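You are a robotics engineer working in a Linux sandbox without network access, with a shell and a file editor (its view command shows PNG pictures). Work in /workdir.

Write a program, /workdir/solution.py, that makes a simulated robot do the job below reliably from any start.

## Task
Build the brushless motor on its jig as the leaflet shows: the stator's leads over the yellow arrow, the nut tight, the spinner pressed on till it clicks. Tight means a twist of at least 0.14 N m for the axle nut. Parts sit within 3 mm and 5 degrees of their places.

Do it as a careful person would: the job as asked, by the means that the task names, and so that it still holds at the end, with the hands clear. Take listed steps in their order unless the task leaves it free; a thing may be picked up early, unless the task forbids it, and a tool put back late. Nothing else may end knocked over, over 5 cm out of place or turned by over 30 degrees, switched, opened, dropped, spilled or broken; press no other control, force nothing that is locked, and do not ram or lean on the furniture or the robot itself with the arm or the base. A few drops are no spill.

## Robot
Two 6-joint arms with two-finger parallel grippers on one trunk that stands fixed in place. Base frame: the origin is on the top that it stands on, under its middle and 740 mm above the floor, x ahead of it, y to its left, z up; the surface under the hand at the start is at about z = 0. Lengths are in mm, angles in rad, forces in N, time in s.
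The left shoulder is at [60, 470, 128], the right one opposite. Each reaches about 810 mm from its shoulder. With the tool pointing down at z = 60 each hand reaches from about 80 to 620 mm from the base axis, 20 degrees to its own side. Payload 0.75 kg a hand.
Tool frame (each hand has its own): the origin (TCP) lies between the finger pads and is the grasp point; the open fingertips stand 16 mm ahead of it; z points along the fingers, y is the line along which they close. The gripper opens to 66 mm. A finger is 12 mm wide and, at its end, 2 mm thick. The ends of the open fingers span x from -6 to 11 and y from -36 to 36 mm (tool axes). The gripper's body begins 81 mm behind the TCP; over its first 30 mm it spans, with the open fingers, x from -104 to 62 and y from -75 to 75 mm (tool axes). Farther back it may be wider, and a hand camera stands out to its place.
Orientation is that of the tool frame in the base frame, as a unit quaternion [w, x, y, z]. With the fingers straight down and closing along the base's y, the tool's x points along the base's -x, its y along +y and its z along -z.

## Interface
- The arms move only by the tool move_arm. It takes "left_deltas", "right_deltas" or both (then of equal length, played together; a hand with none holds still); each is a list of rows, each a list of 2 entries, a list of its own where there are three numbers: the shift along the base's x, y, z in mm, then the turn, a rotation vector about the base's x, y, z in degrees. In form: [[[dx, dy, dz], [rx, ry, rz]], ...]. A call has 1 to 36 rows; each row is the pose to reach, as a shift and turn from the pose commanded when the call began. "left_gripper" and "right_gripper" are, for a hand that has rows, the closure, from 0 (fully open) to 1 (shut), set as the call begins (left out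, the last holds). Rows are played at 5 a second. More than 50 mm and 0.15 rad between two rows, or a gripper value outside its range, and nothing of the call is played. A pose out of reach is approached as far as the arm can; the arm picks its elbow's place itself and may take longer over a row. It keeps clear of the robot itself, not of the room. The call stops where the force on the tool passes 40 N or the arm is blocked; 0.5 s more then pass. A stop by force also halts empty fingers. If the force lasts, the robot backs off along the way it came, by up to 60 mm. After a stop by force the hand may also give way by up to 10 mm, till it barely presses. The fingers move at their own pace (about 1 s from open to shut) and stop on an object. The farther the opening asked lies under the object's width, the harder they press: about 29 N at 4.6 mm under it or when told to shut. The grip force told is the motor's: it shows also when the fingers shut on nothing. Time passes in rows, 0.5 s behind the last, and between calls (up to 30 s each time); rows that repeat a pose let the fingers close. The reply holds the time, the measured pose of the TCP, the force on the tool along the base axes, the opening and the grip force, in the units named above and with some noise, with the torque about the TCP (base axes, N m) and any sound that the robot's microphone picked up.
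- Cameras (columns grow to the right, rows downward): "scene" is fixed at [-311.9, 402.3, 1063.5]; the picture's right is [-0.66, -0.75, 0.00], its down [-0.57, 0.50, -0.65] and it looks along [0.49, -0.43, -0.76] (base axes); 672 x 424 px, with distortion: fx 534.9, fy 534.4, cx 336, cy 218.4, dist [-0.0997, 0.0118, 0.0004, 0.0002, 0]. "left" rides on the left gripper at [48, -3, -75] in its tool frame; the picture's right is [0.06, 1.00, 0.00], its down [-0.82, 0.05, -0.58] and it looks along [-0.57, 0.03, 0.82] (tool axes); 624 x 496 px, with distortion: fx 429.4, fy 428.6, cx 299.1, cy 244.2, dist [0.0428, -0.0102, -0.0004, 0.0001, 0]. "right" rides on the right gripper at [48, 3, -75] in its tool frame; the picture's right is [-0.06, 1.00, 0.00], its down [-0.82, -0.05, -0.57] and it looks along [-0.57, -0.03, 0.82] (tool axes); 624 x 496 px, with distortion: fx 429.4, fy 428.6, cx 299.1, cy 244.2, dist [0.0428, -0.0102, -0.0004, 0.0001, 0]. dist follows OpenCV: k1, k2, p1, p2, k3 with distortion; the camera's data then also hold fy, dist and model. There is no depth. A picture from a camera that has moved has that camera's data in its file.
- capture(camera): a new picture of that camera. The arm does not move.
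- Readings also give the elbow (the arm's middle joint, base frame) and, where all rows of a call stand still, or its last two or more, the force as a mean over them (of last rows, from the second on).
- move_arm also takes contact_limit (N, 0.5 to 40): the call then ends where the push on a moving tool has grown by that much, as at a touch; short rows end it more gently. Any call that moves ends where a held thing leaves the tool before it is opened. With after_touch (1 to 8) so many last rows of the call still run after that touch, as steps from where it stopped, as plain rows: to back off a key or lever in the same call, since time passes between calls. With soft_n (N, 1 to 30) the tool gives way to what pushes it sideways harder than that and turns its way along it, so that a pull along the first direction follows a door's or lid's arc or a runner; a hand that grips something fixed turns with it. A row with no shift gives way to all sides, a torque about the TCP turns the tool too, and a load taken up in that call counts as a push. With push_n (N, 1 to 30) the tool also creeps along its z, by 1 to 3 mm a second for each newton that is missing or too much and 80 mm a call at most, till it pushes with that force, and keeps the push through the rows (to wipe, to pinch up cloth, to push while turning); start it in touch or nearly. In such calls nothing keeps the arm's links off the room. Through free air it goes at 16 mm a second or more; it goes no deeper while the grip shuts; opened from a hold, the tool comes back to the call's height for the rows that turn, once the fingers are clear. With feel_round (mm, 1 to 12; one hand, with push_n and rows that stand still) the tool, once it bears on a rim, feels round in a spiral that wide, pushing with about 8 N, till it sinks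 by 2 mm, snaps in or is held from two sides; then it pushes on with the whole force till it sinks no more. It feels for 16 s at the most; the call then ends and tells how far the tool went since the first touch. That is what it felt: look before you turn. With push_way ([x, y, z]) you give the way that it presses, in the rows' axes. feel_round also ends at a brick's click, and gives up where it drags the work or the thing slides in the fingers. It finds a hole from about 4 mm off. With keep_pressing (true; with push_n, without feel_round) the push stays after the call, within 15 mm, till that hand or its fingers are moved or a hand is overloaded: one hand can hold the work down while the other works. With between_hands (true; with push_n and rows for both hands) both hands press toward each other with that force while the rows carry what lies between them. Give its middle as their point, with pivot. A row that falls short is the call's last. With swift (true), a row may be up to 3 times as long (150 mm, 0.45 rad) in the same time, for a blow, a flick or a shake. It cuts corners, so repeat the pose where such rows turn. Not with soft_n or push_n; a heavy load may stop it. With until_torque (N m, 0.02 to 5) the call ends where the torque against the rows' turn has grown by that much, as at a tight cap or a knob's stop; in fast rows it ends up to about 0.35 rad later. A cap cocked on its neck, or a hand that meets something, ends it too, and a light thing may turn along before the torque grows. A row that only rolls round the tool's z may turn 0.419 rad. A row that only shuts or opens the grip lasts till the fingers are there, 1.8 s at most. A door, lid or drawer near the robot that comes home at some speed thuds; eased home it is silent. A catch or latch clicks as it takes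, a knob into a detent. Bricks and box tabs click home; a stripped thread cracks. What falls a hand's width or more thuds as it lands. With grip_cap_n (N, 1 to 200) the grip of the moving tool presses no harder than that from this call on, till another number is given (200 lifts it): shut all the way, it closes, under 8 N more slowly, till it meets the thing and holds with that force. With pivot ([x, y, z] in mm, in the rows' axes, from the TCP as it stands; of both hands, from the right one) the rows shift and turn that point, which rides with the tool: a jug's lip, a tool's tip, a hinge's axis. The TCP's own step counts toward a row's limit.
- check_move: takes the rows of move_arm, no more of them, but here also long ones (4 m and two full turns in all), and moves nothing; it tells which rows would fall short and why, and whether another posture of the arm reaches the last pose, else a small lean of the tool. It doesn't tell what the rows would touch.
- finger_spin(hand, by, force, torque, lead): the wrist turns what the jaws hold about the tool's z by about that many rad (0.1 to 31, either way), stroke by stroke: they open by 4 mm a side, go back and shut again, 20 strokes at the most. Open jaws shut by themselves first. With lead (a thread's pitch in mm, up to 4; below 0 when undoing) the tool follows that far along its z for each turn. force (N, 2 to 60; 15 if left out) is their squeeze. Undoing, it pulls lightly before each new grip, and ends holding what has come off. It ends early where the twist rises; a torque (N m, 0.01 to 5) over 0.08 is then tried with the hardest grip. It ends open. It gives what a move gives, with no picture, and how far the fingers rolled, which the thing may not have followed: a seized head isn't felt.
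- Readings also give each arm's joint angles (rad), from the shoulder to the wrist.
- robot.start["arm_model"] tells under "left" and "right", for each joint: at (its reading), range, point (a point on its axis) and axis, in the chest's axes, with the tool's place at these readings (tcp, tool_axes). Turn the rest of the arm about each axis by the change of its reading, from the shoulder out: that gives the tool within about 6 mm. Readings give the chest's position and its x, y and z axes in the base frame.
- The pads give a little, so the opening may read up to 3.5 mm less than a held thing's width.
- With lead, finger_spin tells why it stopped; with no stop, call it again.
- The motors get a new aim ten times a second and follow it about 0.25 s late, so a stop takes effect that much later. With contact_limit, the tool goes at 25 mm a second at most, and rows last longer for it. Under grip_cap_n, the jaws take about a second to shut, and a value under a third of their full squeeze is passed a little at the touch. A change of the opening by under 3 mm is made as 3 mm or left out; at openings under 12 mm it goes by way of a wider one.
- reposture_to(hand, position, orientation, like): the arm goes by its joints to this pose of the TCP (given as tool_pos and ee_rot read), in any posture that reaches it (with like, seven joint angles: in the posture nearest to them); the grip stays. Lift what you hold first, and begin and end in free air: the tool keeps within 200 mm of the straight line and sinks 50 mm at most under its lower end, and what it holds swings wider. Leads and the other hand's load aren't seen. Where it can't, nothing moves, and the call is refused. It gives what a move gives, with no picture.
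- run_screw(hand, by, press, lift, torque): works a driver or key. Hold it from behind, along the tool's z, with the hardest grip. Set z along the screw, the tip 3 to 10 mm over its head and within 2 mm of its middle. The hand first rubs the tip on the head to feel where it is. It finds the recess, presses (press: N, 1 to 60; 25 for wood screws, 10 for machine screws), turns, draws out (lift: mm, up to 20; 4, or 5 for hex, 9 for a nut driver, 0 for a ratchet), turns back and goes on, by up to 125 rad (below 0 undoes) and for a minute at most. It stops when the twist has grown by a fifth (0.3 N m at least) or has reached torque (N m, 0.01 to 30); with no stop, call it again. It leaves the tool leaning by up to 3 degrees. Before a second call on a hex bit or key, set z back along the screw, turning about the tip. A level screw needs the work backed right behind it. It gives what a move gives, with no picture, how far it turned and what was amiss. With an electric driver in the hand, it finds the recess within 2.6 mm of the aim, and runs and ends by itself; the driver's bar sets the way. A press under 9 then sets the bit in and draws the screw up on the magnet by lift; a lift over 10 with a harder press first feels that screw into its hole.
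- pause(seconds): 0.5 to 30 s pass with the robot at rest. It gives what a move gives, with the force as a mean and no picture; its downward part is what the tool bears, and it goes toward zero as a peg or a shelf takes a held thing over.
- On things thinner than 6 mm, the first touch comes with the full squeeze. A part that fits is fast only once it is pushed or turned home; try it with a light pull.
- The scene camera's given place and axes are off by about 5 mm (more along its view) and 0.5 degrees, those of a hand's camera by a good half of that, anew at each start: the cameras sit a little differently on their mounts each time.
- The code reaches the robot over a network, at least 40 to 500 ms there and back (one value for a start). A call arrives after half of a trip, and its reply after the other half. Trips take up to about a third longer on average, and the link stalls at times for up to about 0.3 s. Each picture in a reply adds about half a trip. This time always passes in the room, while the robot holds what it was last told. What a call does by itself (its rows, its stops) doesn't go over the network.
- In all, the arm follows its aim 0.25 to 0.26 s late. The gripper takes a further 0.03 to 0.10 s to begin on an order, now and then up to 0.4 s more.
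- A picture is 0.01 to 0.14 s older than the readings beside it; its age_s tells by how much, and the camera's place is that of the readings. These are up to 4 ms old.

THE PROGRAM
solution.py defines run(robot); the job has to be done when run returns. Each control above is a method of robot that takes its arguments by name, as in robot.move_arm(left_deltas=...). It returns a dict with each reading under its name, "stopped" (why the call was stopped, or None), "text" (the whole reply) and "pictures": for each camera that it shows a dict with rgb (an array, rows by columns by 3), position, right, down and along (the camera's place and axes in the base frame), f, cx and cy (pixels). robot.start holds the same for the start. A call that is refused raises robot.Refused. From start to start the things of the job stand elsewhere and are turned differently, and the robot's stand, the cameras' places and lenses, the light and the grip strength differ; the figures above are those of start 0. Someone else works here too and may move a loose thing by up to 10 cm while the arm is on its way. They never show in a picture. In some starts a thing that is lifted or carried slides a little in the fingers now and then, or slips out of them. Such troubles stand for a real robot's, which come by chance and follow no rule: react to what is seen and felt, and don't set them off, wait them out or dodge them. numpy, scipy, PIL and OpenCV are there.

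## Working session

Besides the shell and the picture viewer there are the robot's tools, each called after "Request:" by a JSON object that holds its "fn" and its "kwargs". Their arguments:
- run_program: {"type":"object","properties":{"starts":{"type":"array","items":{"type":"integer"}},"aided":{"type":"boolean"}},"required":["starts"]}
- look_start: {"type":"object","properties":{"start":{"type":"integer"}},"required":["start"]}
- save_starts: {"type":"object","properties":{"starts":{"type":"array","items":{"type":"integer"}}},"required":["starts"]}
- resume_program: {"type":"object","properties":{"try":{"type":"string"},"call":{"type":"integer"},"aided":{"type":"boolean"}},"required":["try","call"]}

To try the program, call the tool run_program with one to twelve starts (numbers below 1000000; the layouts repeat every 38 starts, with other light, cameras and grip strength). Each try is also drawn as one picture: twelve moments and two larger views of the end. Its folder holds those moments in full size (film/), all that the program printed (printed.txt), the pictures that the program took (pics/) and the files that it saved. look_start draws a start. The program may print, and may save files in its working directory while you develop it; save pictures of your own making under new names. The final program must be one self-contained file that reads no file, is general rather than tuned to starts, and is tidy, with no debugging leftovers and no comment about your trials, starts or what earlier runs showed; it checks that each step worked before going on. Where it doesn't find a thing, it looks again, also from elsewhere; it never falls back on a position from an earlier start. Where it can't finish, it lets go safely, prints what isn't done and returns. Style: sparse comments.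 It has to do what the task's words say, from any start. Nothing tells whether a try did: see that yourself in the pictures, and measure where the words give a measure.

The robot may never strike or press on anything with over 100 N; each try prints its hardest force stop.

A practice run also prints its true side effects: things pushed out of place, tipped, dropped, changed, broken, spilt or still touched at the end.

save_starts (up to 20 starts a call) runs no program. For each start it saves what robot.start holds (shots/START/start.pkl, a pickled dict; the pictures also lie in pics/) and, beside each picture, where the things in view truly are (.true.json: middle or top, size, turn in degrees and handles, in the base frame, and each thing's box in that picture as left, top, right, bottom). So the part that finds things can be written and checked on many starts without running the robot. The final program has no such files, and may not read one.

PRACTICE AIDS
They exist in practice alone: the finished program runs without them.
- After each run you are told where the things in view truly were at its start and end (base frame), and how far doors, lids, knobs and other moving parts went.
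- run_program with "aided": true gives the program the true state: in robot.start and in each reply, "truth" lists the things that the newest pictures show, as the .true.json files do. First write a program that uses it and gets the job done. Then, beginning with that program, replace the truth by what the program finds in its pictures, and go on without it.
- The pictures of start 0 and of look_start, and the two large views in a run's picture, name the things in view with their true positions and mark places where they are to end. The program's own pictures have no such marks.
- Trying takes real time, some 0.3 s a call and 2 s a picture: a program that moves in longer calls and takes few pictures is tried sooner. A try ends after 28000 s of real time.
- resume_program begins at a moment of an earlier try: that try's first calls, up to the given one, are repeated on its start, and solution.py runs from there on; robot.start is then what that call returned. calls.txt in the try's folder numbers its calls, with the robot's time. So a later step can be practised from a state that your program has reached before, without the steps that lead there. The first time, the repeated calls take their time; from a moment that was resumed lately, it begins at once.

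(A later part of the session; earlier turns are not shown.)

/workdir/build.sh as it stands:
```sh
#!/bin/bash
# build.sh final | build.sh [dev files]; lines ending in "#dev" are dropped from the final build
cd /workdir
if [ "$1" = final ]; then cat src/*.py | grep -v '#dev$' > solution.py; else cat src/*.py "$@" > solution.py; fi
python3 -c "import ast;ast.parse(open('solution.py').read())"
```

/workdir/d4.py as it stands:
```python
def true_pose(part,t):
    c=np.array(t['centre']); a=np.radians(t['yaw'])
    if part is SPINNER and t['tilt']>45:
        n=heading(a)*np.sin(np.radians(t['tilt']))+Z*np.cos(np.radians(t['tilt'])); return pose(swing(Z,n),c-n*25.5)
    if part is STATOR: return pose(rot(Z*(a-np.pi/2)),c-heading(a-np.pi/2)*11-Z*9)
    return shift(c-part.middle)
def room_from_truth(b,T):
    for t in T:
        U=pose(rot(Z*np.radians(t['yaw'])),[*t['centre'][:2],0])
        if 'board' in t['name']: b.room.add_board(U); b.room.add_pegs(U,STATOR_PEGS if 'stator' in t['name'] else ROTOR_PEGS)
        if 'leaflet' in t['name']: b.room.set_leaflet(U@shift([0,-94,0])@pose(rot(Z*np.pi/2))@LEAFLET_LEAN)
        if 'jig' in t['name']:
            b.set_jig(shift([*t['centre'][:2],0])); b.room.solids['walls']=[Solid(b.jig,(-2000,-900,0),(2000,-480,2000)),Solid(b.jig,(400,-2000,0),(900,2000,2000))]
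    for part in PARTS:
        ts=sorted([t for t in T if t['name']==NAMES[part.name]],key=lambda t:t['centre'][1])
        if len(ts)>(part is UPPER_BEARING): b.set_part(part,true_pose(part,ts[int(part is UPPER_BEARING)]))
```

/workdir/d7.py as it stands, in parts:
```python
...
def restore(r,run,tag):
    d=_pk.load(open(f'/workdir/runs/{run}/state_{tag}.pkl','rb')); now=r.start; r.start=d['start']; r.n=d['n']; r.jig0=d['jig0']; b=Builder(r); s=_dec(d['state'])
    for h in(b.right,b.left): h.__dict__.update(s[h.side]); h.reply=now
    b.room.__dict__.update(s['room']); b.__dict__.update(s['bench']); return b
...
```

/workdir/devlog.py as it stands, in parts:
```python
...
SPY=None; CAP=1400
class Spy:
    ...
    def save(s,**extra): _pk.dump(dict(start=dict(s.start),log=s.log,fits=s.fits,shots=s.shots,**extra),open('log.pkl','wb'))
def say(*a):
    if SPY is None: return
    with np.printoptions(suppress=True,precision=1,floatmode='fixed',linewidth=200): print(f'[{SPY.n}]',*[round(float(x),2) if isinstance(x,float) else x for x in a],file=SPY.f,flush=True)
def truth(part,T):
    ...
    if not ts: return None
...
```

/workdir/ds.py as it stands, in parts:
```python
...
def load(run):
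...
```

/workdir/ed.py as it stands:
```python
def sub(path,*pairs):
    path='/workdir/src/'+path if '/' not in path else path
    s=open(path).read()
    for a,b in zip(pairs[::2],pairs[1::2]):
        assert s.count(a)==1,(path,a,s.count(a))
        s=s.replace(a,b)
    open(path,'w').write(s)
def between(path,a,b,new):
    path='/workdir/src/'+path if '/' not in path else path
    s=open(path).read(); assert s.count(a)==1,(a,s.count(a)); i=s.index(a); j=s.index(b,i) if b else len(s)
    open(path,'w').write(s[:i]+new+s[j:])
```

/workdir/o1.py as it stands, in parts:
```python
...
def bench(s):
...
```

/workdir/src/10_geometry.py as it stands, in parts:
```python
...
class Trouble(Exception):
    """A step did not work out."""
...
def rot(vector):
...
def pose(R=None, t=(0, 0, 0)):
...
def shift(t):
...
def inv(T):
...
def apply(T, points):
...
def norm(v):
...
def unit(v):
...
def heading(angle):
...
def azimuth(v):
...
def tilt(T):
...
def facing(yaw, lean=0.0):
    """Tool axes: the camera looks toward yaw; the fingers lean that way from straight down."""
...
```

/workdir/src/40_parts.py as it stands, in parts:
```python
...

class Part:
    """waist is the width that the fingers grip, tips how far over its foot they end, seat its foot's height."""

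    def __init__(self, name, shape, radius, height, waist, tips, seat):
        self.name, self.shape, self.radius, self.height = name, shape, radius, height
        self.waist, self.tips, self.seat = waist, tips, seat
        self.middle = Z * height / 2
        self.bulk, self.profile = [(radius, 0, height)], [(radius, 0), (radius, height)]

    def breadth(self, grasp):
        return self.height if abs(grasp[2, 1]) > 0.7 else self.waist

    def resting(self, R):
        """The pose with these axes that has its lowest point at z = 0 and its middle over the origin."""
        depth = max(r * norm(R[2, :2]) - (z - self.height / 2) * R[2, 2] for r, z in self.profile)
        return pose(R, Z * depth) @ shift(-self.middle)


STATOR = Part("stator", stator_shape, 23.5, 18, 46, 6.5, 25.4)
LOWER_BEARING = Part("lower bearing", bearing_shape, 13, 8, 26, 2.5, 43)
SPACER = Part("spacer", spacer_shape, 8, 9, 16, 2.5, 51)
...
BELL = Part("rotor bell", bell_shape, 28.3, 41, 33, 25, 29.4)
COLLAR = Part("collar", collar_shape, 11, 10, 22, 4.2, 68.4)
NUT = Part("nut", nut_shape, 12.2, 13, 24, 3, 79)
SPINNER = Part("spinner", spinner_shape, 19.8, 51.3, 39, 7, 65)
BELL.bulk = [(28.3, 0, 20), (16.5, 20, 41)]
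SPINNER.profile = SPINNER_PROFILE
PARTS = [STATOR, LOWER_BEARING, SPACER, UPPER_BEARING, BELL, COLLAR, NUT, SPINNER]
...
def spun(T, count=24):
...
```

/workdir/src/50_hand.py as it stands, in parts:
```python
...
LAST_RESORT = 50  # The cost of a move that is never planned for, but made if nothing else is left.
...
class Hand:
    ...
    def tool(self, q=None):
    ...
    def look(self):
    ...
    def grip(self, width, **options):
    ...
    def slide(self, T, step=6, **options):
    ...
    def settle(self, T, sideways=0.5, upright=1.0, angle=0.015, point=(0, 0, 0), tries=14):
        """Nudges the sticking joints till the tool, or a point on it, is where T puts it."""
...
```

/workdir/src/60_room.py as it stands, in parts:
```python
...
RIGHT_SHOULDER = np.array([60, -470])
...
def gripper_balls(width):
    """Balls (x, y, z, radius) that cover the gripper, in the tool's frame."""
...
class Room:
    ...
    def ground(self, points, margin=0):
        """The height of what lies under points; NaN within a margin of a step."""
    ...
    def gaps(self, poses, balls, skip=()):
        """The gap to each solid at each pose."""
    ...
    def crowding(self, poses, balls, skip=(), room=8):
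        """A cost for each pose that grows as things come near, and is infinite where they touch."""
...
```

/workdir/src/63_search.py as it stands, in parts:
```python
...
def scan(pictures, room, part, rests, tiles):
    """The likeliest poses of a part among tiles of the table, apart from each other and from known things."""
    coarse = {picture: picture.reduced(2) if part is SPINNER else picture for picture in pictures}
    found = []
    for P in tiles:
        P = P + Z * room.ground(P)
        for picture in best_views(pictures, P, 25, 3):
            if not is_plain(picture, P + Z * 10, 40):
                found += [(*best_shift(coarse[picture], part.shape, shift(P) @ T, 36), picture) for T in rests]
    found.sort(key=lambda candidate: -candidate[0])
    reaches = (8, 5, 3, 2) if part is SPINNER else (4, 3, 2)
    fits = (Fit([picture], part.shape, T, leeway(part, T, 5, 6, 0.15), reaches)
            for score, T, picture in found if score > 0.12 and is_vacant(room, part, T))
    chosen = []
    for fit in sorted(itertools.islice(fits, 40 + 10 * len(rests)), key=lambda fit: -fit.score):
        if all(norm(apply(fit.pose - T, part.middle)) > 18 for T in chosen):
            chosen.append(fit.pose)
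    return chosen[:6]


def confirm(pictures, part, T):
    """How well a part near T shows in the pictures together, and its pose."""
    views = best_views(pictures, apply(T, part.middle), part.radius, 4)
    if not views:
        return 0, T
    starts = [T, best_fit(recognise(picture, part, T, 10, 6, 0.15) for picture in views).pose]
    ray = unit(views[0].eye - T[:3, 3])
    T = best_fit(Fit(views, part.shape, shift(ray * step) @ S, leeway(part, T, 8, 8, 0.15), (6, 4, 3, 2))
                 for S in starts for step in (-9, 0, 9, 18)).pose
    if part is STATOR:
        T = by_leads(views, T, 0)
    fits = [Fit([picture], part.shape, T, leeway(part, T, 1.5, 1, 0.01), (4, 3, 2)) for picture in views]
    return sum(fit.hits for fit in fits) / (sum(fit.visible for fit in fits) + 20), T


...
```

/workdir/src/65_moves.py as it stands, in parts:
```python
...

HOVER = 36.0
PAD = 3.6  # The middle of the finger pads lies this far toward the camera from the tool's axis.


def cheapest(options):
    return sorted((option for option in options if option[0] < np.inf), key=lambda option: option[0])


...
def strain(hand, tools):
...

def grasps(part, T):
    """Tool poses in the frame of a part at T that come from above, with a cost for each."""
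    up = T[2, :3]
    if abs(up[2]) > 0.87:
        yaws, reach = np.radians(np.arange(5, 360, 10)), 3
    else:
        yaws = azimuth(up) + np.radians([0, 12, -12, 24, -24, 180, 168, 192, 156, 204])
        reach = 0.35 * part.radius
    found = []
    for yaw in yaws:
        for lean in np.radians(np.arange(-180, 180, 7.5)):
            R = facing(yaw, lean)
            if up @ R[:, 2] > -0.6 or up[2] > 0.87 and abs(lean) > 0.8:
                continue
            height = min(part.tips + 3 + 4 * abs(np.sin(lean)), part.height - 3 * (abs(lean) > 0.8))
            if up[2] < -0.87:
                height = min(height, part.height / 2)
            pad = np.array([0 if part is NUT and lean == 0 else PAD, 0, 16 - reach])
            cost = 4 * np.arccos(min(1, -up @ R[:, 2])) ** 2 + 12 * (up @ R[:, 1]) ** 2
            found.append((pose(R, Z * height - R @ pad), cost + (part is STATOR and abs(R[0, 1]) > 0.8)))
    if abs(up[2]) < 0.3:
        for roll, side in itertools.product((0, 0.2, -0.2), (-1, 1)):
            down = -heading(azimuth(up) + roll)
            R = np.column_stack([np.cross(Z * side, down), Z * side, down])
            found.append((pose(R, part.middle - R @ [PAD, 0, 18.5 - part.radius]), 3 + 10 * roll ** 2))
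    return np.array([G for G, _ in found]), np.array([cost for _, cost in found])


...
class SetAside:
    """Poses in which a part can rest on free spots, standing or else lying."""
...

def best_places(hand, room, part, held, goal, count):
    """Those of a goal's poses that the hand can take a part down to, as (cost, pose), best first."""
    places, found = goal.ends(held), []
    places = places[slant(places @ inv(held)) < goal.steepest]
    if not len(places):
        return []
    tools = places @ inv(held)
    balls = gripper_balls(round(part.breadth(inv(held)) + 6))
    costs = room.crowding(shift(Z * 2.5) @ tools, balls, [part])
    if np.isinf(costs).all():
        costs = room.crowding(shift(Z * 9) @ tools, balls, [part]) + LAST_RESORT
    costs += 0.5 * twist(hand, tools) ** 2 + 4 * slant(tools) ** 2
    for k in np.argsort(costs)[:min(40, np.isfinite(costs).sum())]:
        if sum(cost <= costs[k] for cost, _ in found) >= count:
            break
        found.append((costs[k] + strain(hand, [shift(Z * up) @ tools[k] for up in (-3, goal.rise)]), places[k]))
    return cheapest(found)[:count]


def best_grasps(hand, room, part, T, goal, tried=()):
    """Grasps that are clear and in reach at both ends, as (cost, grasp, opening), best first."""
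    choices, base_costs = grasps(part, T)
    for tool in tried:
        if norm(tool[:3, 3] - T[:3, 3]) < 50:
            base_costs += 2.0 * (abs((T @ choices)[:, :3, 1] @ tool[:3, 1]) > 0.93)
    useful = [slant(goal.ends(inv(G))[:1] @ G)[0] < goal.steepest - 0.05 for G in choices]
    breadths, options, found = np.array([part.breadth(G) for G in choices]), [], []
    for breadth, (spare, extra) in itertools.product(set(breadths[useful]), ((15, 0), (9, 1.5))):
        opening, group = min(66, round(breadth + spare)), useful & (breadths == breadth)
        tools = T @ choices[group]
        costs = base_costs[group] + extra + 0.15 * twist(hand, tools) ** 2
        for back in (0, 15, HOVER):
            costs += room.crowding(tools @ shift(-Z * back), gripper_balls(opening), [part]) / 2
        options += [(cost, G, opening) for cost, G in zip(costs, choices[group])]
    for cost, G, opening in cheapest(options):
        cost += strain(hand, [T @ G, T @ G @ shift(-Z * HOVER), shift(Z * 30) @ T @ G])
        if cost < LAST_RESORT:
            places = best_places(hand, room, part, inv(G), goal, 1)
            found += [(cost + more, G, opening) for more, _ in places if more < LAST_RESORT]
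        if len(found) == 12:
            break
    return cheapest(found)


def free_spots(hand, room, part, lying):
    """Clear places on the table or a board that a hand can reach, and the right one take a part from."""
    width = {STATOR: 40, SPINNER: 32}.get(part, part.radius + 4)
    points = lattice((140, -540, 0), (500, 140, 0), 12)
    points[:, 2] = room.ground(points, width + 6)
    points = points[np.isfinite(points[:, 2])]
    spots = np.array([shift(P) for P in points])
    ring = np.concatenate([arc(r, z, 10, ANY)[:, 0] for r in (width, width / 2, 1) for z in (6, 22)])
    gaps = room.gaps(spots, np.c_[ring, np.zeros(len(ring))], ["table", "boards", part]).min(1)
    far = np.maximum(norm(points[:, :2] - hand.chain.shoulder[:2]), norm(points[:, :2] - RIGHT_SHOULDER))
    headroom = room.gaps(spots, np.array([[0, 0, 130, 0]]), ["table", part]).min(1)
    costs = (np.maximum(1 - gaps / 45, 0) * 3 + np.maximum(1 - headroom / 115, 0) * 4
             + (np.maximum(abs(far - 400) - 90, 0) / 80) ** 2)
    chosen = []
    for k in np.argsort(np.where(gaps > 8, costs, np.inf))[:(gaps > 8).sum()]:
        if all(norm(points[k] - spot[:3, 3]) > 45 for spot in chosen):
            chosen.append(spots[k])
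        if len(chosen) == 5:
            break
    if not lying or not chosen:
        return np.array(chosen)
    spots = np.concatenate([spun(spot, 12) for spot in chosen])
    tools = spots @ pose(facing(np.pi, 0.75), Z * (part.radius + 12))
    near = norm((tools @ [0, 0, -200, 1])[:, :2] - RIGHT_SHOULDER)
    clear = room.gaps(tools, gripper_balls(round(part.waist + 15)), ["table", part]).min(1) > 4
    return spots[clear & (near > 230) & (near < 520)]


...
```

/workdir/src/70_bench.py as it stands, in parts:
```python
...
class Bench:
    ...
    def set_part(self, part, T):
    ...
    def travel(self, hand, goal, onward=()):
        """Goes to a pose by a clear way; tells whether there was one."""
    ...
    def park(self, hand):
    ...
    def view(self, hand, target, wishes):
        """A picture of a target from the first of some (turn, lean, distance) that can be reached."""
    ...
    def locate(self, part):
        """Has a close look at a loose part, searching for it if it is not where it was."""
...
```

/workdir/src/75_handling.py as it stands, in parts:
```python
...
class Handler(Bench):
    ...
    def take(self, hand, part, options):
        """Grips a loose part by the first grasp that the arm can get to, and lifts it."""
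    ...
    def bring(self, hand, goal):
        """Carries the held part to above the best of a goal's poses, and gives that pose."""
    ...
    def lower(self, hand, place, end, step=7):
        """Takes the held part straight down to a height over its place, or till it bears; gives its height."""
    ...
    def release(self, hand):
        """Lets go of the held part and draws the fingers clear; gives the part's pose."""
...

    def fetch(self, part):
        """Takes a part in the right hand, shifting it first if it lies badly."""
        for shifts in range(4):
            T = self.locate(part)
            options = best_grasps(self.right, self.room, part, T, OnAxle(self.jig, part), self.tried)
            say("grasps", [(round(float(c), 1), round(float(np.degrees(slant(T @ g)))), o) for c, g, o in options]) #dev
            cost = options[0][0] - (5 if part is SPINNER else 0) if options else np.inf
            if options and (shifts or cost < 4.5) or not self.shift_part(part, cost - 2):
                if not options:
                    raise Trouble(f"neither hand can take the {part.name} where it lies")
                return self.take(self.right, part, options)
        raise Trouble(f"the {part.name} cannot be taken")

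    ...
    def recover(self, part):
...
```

View /workdir/pics/m.png

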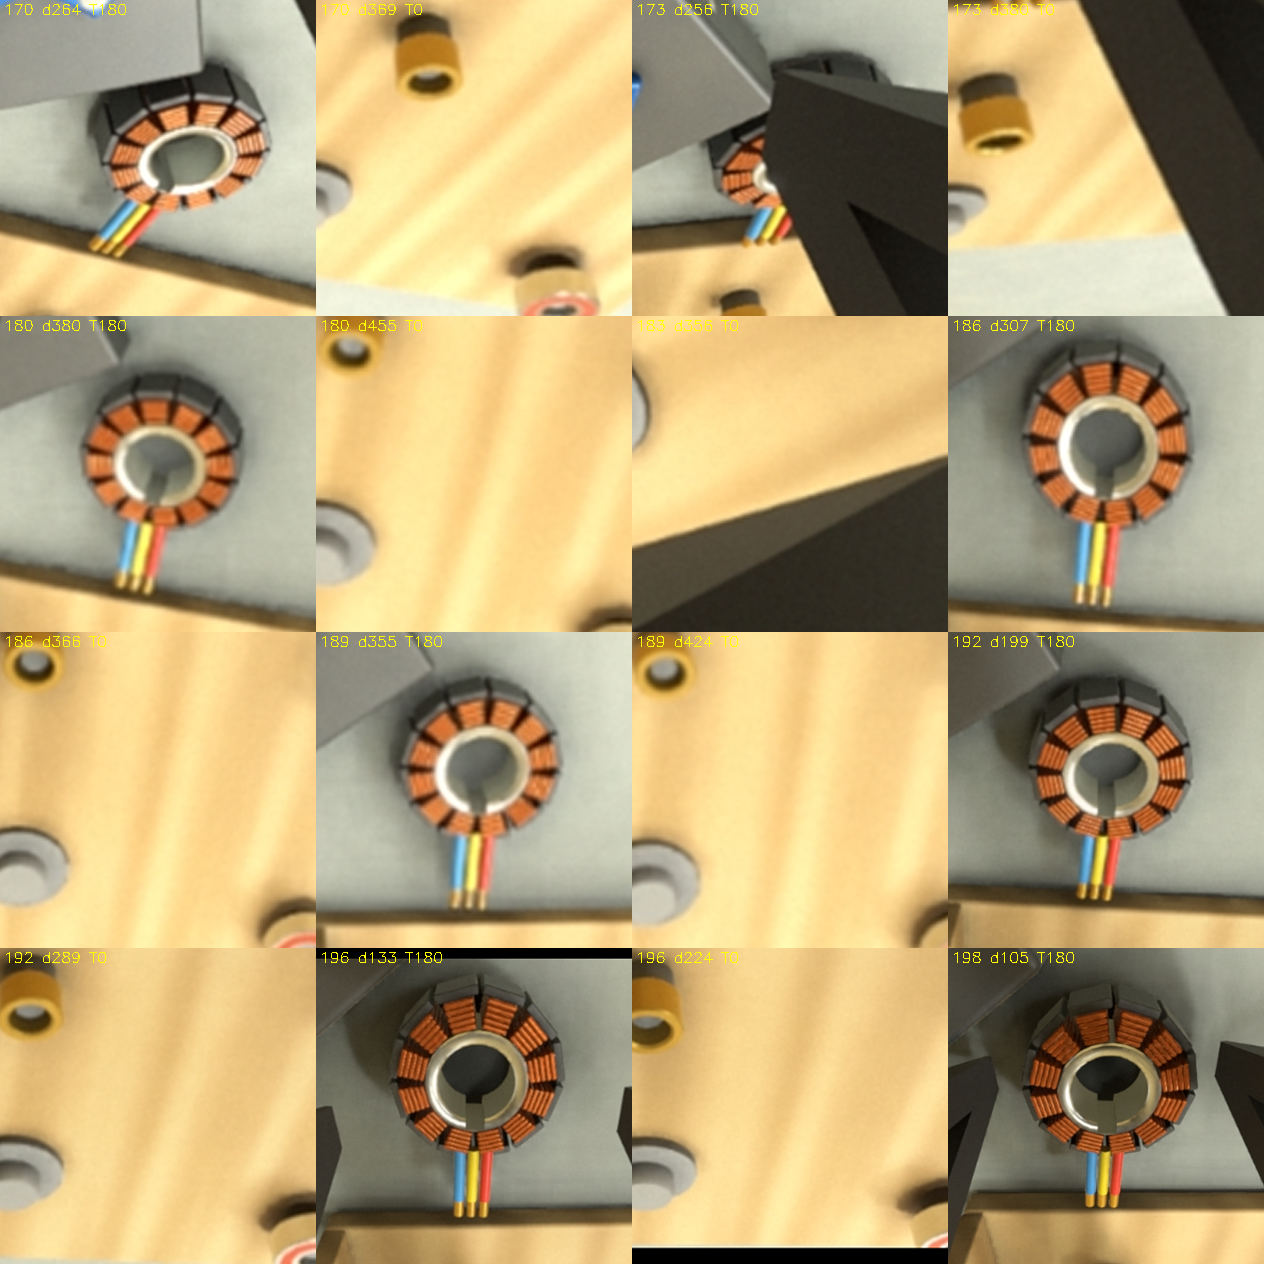

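```bash
cd /workdir && cp -r src src_0700 && python - <<'E'
from ed import *
sub('40_parts.py',
'''        self.bulk, self.profile = [(radius, 0, height)], [(radius, 0), (radius, height)]

    def breadth(self, grasp):
        return self.height if abs(grasp[2, 1]) > 0.7 else self.waist
''','''        self.bulk, self.profile = [(radius, 0, height)], [(radius, 0), (radius, height)]

    def breadth(self, grasp):
        if abs(grasp[2, 1]) > 0.7:
            return self.height
        return 2 * self.radius if self is BELL and apply(grasp, PADS)[2] < 18 else self.waist
''',
'''BELL.bulk = [(28.3, 0, 20), (16.5, 20, 41)]
''','''BELL.bulk, BELL.profile = [(28.3, 0, 20), (16.5, 20, 41)], [(28.3, 0), (28.3, 20), (16.5, 41)]
''',
'''class Part:
''','''PAD = 3.6  # The middle of the finger pads lies this far toward the camera from the tool's axis.
PADS = np.array([PAD, 0, 12])


class Part:
''')
sub('65_moves.py',
'''PAD = 3.6  # The middle of the finger pads lies this far toward the camera from the tool's axis.
''','',
'''def grasps(part, T):
''','''def pinching(point, yaw, lean):
    return pose(facing(yaw, lean), point) @ shift(-PADS)


def pinch_point(part, T):
    """Where a part is held to be turned over: in its widest place, with the fingertips off the ground."""
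    P = apply(T, Z * part.bulk[0][2] / 2)
    return P + Z * max(0, 8.5 - P[2] + (T - part.resting(T[:3, :3]))[2, 3])


def turning_grasps(part, T):
    if abs(T[2, 2]) < 0.8:
        yaws = azimuth(T[:3, 2]) + np.array([0, np.pi])
    else:
        yaws = [yaw for yaw in np.radians(np.arange(0, 360, 15))
                if part is not STATOR or abs(heading(yaw) @ T[:3, 0]) > 0.65]
    choices = list(itertools.product(yaws, np.linspace(-0.75, 0.75, 7)))
    return (np.array([inv(T) @ pinching(pinch_point(part, T), yaw, lean) for yaw, lean in choices]),
            np.array([4 * lean ** 2 for _, lean in choices]))


def grasps(part, T):
''',
'''def best_places(''','''class TurnOver:
    """Poses in which a tumbled part can be set down as it lies, with room for the hand to tip it over."""
    rise, steepest = 30, 1.0

    def __init__(self, hand, room, part, T):
        self.part, self.up = part, unit(T[2, :3] * ([0, 0, 1] if abs(T[2, 2]) > 0.8 else [1, 1, 0]))
        sweep = np.array([pinching(Z * up, 0, lean) for up in (10, 50) for lean in (-np.pi / 4, 0, np.pi / 4)])
        balls = gripper_balls(min(66, round(2 * part.radius + 10)))
        costs = [(room.crowding(spot @ sweep, balls, ["table", "boards", part], 15).sum() + strain(hand, spot @ sweep), S)
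                 for spot in free_spots(hand, room, part) for S in [spot] for spot in spun(S, 12)]
        self.spots = np.array([spot for cost, spot in cheapest(costs)[:12] if cost < LAST_RESORT])

    def ends(self, held):
        ahead = unit(np.cross(held[1, :3], self.up))
        return self.spots @ self.part.resting(np.array([ahead, np.cross(self.up, ahead), self.up]))


def best_places(''',
'''    choices, base_costs = grasps(part, T)
''','''    choices, base_costs = (turning_grasps if isinstance(goal, TurnOver) else grasps)(part, T)
''',
'''def free_spots(hand, room, part, lying):
''','''def free_spots(hand, room, part):
''')
between('65_moves.py','    if not lying or not chosen:',None,'''    return chosen


def asides(hand, room, part):
    """The ways to set a part aside: standing, and the spinner also lying so that the right hand can get at it."""
    standing = free_spots(hand, room, part)
    if not standing:
        return []
    goals = [SetAside(part, np.array(standing), False)]
    if part is SPINNER:
        spots = np.concatenate([spun(spot, 12) for spot in standing])
        tools = spots @ pose(facing(np.pi, 0.75), Z * (part.radius + 12))
        near = norm((tools @ [0, 0, -200, 1])[:, :2] - RIGHT_SHOULDER)
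        clear = room.gaps(tools, gripper_balls(round(part.waist + 15)), ["table", part]).min(1) > 4
        goals.append(SetAside(part, spots[clear & (near > 230) & (near < 520)], True))
    return [goal for goal in goals if len(goal.spots)]
''')
sub('65_moves.py','''        costs = [(room.crowding(spot @ sweep, balls, ["table", "boards", part], 15).sum() + strain(hand, spot @ sweep), S)
                 for spot in free_spots(hand, room, part) for S in [spot] for spot in spun(S, 12)]
''','''        costs = [(room.crowding(S @ sweep, balls, ["table", part], 15).sum() + strain(hand, S @ sweep), S)
                 for spot in free_spots(hand, room, part) for S in spun(spot, 12)]
''')
sub('75_handling.py','''    def fetch(self, part):
''','''    def sweep(self, hand, point, yaw, end):
        """Leans the hand over about a point between its pads."""
        start = np.arcsin(hand.tool()[:3, 2] @ heading(yaw))
        for lean in np.linspace(start, end, int(abs(end - start) / 0.55) + 2):
            if not hand.slide(pinching(point, yaw, lean)):
                raise Trouble("there is no room to turn the hand")

    def quarter_turn(self, hand, place, way):
        """Grips a part that has just been set down anew from one side and tips it over; gives its new pose."""
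        part, hand.part = hand.part, None
        yaw, point = azimuth(hand.tool()[:3, 1]) - np.pi / 2, pinch_point(part, place)
        hand.grip(min(66, 2 * part.radius + 10))
        self.sweep(hand, point + Z * 6, yaw, -way * np.pi / 4)
        hand.settle(pinching(point, yaw, -way * np.pi / 4), 1.2, 1.2, 0.03, PADS)
        hand.grip(0, grip_cap_n=200)
        say("regrip", hand.width, hand.force) #dev
        hand.part, hand.held = part, inv(hand.tool()) @ place
        self.sweep(hand, point + Z * (part.radius + 8), yaw, way * np.pi / 4)
        end = part.resting(rot(heading(yaw - np.pi / 2) * way * np.pi / 2) @ place[:3, :3])
        end = shift((place - part.resting(place[:3, :3]))[:3, 3]) @ end
        self.lower(hand, end, -5)
        return end

    def turn_over(self, hand, goal):
        """Sets the held part down and tips it till it stands on its foot."""
        part, place = hand.part, self.bring(hand, goal)
        self.lower(hand, place, -5)
        while tilt(place) > 0.8:
            rising = place[:3, 2 if tilt(place) < 2.4 else 0]  # On the way over, a stator's leads have to go up.
            place = self.quarter_turn(hand, place, 1 if np.cross(rising, Z) @ hand.tool()[:3, 1] < 0 else -1)
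        self.set_part(part, self.release(hand))

    def fetch(self, part):
''')
E
cat > d8.py <<'E'
def shoot(b,part,T,tag):
    b.set_part(part,T); h=b.right; h.grip(66); n=SPY.n
    for w in [(0,-.15,340),(1.2,.1,340),(0,0,190),(1.5,0,190),(-1.5,.25,190),(2.3,0,190),(0,.4,190)]:
        p=b.view(h,apply(T,part.middle),[(w[0]+d,w[1],w[2]) for d in(0,.4,-.4)])
    say('SHOT',tag,part.name,n,SPY.n,truth(part,T)); SPY.extra.setdefault('shot',[]).append((tag,part.name,n,SPY.n,T))
def tumble(b,part,states):
    h=b.right; b.tried=[]; T=b.locate(part); goal=TurnOver(h,b.room,part,T); opt=best_grasps(h,b.room,part,T,goal)
    say('turn',part.name,len(goal.spots),[round(float(c),1) for c,_,_ in opt])
    if not opt: return
    b.take(h,part,opt); place=b.bring(h,goal); b.lower(h,place,-5)
    way=1 if np.cross(place[:3,0],Z)@h.tool()[:3,1]<0 else -1
    for k in range(1,max(states)+1):
        place=b.quarter_turn(h,place,way); say('after',k,truth(part,place))
        if k in states:
            yaw=azimuth(h.tool()[:3,1])-np.pi/2; b.release(h); shoot(b,part,place,k)
            if k<max(states):
                P=pinch_point(part,place); h.grip(min(66,2*part.radius+14)); b.travel(h,pinching(P+Z*45,yaw,0)); h.look(); h.slide(pinching(P+Z*6,yaw,0)); h.look(); h.part=part
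def run(robot):
    r=Spy(robot); r.extra={}; t0=_tm.time()
    try:
        R=min(RESUME,key=lambda R:norm(_pk.load(open(f'/workdir/runs/{R[0]}/state_{R[1]}.pkl','rb'))['state']['right']['read'][:3,3]-r.start['right_tool_pos']))
        b=restore(r,*R[:2])
        for part,states in R[2]:
            try: tumble(b,part,states)
            except Trouble as e: say('TROUBLE',e); b.recover(part)
        b.park(b.right)
    except Exception: say(_tb.format_exc()); print('EXCEPTION')
    say('time',_tm.time()-t0,_tm.process_time()); r.save(**r.extra)
RESUME=[('023_start49','stator',[(p,(1,2)) for p in(STATOR,BELL,NUT,COLLAR)]+[(p,(1,)) for p in(SPACER,LOWER_BEARING)]),('023_start53','stator',[(p,(1,2)) for p in(BELL,STATOR,NUT,COLLAR)]+[(p,(1,)) for p in(SPACER,LOWER_BEARING)])]
E
./build.sh devlog.py d7.py d8.py; grep "=====" runs/023_start49/dev.txt runs/023_start53/dev.txt | head -20; cat o1.py | head -40
```

```text
runs/023_start49/dev.txt:[96] ===== stator
runs/023_start49/dev.txt:[146] ===== lower bearing
runs/023_start49/dev.txt:[185] ===== spacer
runs/023_start49/dev.txt:[224] ===== upper bearing
runs/023_start49/dev.txt:[262] ===== rotor bell
runs/023_start49/dev.txt:[311] ===== collar
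runs/023_start49/dev.txt:[346] ===== nut
runs/023_start49/dev.txt:[486] ===== spinner
runs/023_start53/dev.txt:[96] ===== stator
runs/023_start53/dev.txt:[146] ===== lower bearing
runs/023_start53/dev.txt:[197] ===== spacer
runs/023_start53/dev.txt:[232] ===== upper bearing
runs/023_start53/dev.txt:[270] ===== rotor bell
runs/023_start53/dev.txt:[326] ===== collar
runs/023_start53/dev.txt:[366] ===== nut
runs/023_start53/dev.txt:[522] ===== spinner
from ds import *
import json,time,sys
exec(open('devlog.py').read()); exec(open('d4.py').read())
def bench(s):
    T={}
    for c in ['scene','left','right']:
        for t in json.load(open(f'shots/{s}/pics/000_{c}.true.json'))['things']: T[(t['name'],tuple(t['centre']))]=t
    b=Bench(FR(pickle.load(open(f'shots/{s}/start.pkl','rb')))); room_from_truth(b,list(T.values())); return b
def mounted(b,part):
    b.unset_part(part); b.stack+=[(r,part.seat+l,part.seat+h) for r,l,h in part.bulk]; b.set_jig(b.jig)
if __name__=='__main__':
  only=sys.argv[1].split(',')
  for s in map(int,sys.argv[2:]) if sys.argv[2:] else range(38):
    b=bench(s); out=[]; t0=time.time()
    for part in PARTS:
        if part in b.loose and (only==['all'] or part.name[:3] in only):
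            T=b.loose[part]; o=best_grasps(b.right,b.room,part,T,OnAxle(b.jig,part)); txt=''
            if o: txt=f"{o[0][0]:.1f}/{np.degrees(slant(T@o[0][1])):.0f}"
            if not o or o[0][0]>4.5+5*(part is SPINNER):
                for h in(b.right,b.left):
                    for g in asides(h,b.room,part):
                        o=best_grasps(h,b.room,part,T,g)
                        if o: txt+=f" [{h.side[0]}{'L' if g.lying else ''} {o[0][0]:.1f}/{np.degrees(slant(T@o[0][1])):.0f}]"
            out.append(part.name[:3]+' '+(txt or 'NONE'))
        mounted(b,part)
    print(s,'; '.join(out),f'{time.time()-t0:.0f}s',flush=True)
```

```bash
cd /workdir && cat > o3.py <<'E'
from o1 import *
for s in map(int,sys.argv[1:]):
    b=bench(s); out=[]; t0=time.time()
    for part in PARTS[:-1]:
        if part in b.loose:
            T=b.loose[part]
            for h in(b.right,b.left):
                g=TurnOver(h,b.room,part,T); o=best_grasps(h,b.room,part,T,g) if len(g.spots) else []
                out.append(f"{part.name[:3]} {h.side[0]} {len(g.spots)} {o[0][0]:.1f}" if o else f"{part.name[:3]} {h.side[0]} {len(g.spots)} -")
    print(s,'; '.join(out),f'{time.time()-t0:.0f}s',flush=True)
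E
python o3.py 11 15 3 2>&1 | tail
```

```text
11 sta r 2 0.2; sta l 0 -; low r 8 0.2; low l 0 -; spa r 6 0.8; spa l 0 -; upp r 6 0.9; upp l 0 -; rot r 2 0.7; rot l 0 -; col r 8 0.2; col l 0 -; nut r 9 0.3; nut l 0 - 21s
15 sta r 0 -; sta l 0 -; low r 2 0.2; low l 0 -; spa r 5 0.2; spa l 0 -; upp r 8 0.1; upp l 0 -; rot r 0 -; rot l 0 -; col r 3 0.3; col l 0 -; nut r 3 2.6; nut l 0 - 17s
3 sta r 1 0.3; sta l 0 -; low r 7 0.2; low l 0 -; spa r 10 0.7; spa l 0 -; upp r 10 2.6; upp l 0 -; rot r 3 0.3; rot l 0 -; col r 2 0.2; col l 0 -; nut r 3 0.3; nut l 0 - 20s
```

```bash
cd /workdir && cat > o4.py <<'E'
from o1 import *
b=bench(11); h=b.right
sweep=np.array([pinching(Z*up,0,lean) for up in (10,50) for lean in (-np.pi/4,0,np.pi/4)])
print('yaw',np.arange(-180,180,30))
for r in range(200,560,30):
    S=shift([60+r*np.cos(.6),-470+r*np.sin(.6),0])
    print(r,[round(float(min(99,strain(h,S@pose(rot(Z*(.6+np.radians(y))))@sweep))),1) for y in range(-180,180,30)])
print(h.chain.low,h.chain.high)
E
python o4.py
```

```text
yaw [-180 -150 -120  -90  -60  -30    0   30   60   90  120  150]
200 [99.0, 99.0, 99.0, 0.0, 99.0, 99.0, 99.0, 99.0, 99.0, 0.0, 99.0, 99.0]
230 [99.0, 99.0, 0.0, 0.0, 0.0, 99.0, 99.0, 99.0, 0.0, 0.0, 50.0, 99.0]
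260 [99.0, 0.1, 0.0, 0.0, 0.0, 0.1, 99.0, 0.1, 0.0, 0.0, 0.0, 0.1]
290 [99.0, 0.1, 0.0, 0.0, 0.0, 0.2, 99.0, 0.2, 0.0, 0.0, 0.0, 0.1]
320 [99.0, 0.2, 0.0, 0.0, 0.0, 0.3, 99.0, 0.3, 0.0, 0.0, 0.0, 0.2]
350 [99.0, 0.3, 0.0, 0.0, 0.0, 0.4, 99.0, 0.4, 0.0, 0.0, 0.0, 0.3]
380 [99.0, 0.4, 0.0, 0.0, 0.0, 0.5, 99.0, 0.5, 0.0, 0.0, 0.0, 0.4]
410 [99.0, 0.5, 0.0, 0.0, 0.0, 0.5, 99.0, 0.5, 0.0, 0.0, 0.0, 0.5]
440 [99.0, 50.0, 0.0, 0.0, 0.0, 50.0, 99.0, 50.0, 0.0, 0.0, 0.0, 50.0]
470 [99.0, 99.0, 0.0, 0.0, 0.0, 99.0, 99.0, 99.0, 0.0, 0.0, 0.0, 99.0]
500 [99.0, 99.0, 50.0, 0.0, 50.0, 99.0, 99.0, 99.0, 50.0, 0.0, 50.0, 99.0]
530 [99.0, 99.0, 99.0, 0.0, 99.0, 99.0, 99.0, 99.0, 99.0, 0.0, 99.0, 99.0]
[-3.05 -1.82  0.03 -3.05 -1.83 -3.05] [1.39 1.22 3.11 3.05 2.2  3.05]
```

```bash
cd /workdir && python - <<'E'
from ed import *
sub('65_moves.py','HOVER = 36.0\n','HOVER = 36.0\nTIPPING = np.radians([-41, 49])  # The leans between which a hand can tip a part over near the table.\n',
'for lean in (-np.pi / 4, 0, np.pi / 4)])','for lean in (0, *TIPPING)])',
'''        costs = [(room.crowding(S @ sweep, balls, ["table", part], 15).sum() + strain(hand, S @ sweep), S)
                 for spot in free_spots(hand, room, part) for S in spun(spot, 12)]
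        self.spots = np.array([spot for cost, spot in cheapest(costs)[:12] if cost < LAST_RESORT])
''','''        costs = [(room.crowding(S @ sweep, balls, ["table", part], 15).sum(), S)
                 for spot in free_spots(hand, room, part, 16) for S in spun(spot, 12)]
        reached = (S for _, S in cheapest(costs) if strain(hand, S @ sweep) < 1)
        self.spots = np.array(list(itertools.islice(reached, 12)))
''',
'def free_spots(hand, room, part):','def free_spots(hand, room, part, count):',
'''        if len(chosen) == 5:''','''        if len(chosen) == count:''',
'free_spots(hand, room, part)\n','free_spots(hand, room, part, 5)\n')
sub('75_handling.py','''        self.sweep(hand, point + Z * 6, yaw, -way * np.pi / 4)
        hand.settle(pinching(point, yaw, -way * np.pi / 4), 1.2, 1.2, 0.03, PADS)
''','''        self.sweep(hand, point + Z * 6, yaw, first)
        hand.settle(pinching(point, yaw, first), 1.2, 1.2, 0.03, PADS)
''','''        hand.grip(min(66, 2 * part.radius + 10))
''','''        first, last = TIPPING[::way]
        hand.grip(min(66, 2 * part.radius + 10))
''','yaw, way * np.pi / 4)\n','yaw, last)\n')
E
python o3.py 11 15 3 2>&1 | tail
```

```text
11 sta r 12 0.2; sta l 1 3.0; low r 12 0.2; low l 2 0.6; spa r 12 0.8; spa l 1 0.6; upp r 12 0.8; upp l 1 0.6; rot r 12 0.7; rot l 0 -; col r 12 0.1; col l 1 -; nut r 12 0.2; nut l 1 - 48s
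15 sta r 5 -; sta l 1 -; low r 12 0.1; low l 1 0.1; spa r 12 0.1; spa l 2 0.8; upp r 12 0.1; upp l 2 0.6; rot r 9 0.7; rot l 3 -; col r 12 0.1; col l 1 -; nut r 12 2.6; nut l 1 - 51s
3 sta r 7 0.1; sta l 1 0.2; low r 12 0.1; low l 4 0.2; spa r 12 0.7; spa l 3 0.7; upp r 12 2.9; upp l 3 0.2; rot r 12 0.2; rot l 2 -; col r 12 0.1; col l 7 -; nut r 12 0.2; nut l 7 - 41s
```

```bash
cd /workdir && python - <<'E'
from ed import *
sub('65_moves.py','''    """Poses in which a tumbled part can be set down as it lies, with room for the hand to tip it over."""''',
'''    """Poses in which a tumbled part can be set down as it lies, with room for the right hand to tip it over."""''',
'''        sweep = np.array([pinching(Z * up, 0, lean) for up in (10, 50) for lean in (0, *TIPPING)])
''','''        leans = (0, *TIPPING) if hand.side == "right" else (0,)
        sweep = np.array([pinching(Z * up, 0, lean) for up in (10, 50) for lean in leans])
''')
sub('75_handling.py','while tilt(place) > 0.8:','while tilt(place) > 0.8 and hand is self.right:')
E
./build.sh devlog.py d7.py d8.py
```

```text
(no output)
```

Request:
{"fn": "resume_program", "kwargs": {"try": "023_start49", "call": 96, "aided": true}}

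```text
start 49: the program ran to its end; ended at 939 s after 529 calls; force stops 1, the hardest at 52 N; side effects: none; picture: runs/024_start49/film.png
truly, at the start (base frame, mm): wound stator middle [216.0, -142.0, 9.0], turned -73.0 degrees; ball bearing middle [261.0, 90.0, 23.0], turned -72.0 degrees; ball bearing middle [293.0, -10.0, 23.0], turned -72.0 degrees; brass spacer middle [383.0, 19.0, 24.0], turned -72.0 degrees; rotor bell middle [200.0, -379.0, 21.0], turned 63.0 degrees; axle collar middle [322.0, -337.0, 22.0], turned -95.0 degrees; axle nut middle [400.0, -254.0, 7.0], turned -173.0 degrees; spinner cap middle [293.0, -505.0, 19.0], turned 61.0 degrees; stator parts board middle [330.0, 55.0, 17.0], turned -72.0 degrees; motor jig middle [330.0, -150.0, 43.0], turned -90.0 degrees; rotor parts board middle [373.0, -386.0, 17.0], turned -95.0 degrees; motor leaflet middle [610.0, -204.0, 133.0], turned -91.0 degrees
truly, at the end (base frame, mm): wound stator middle [208.0, -191.0, 9.0], turned 114.0 degrees; ball bearing middle [261.0, 90.0, 23.0], turned -72.0 degrees; ball bearing middle [265.0, -258.0, 13.0], turned 90.0 degrees; brass spacer middle [255.0, -317.0, 7.0], turned -149.0 degrees; rotor bell middle [396.0, -364.0, 35.0], turned -176.0 degrees; axle collar middle [205.0, -268.0, 5.0], turned 46.0 degrees; axle nut middle [385.0, -448.0, 19.0], turned 23.0 degrees; spinner cap middle [293.0, -505.0, 19.0], turned 61.0 degrees; rotor parts board middle [373.0, -386.0, 17.0], turned -95.0 degrees; motor jig middle [330.0, -150.0, 43.0], turned -90.0 degrees; motor leaflet middle [610.0, -204.0, 133.0], turned -91.0 degrees
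```

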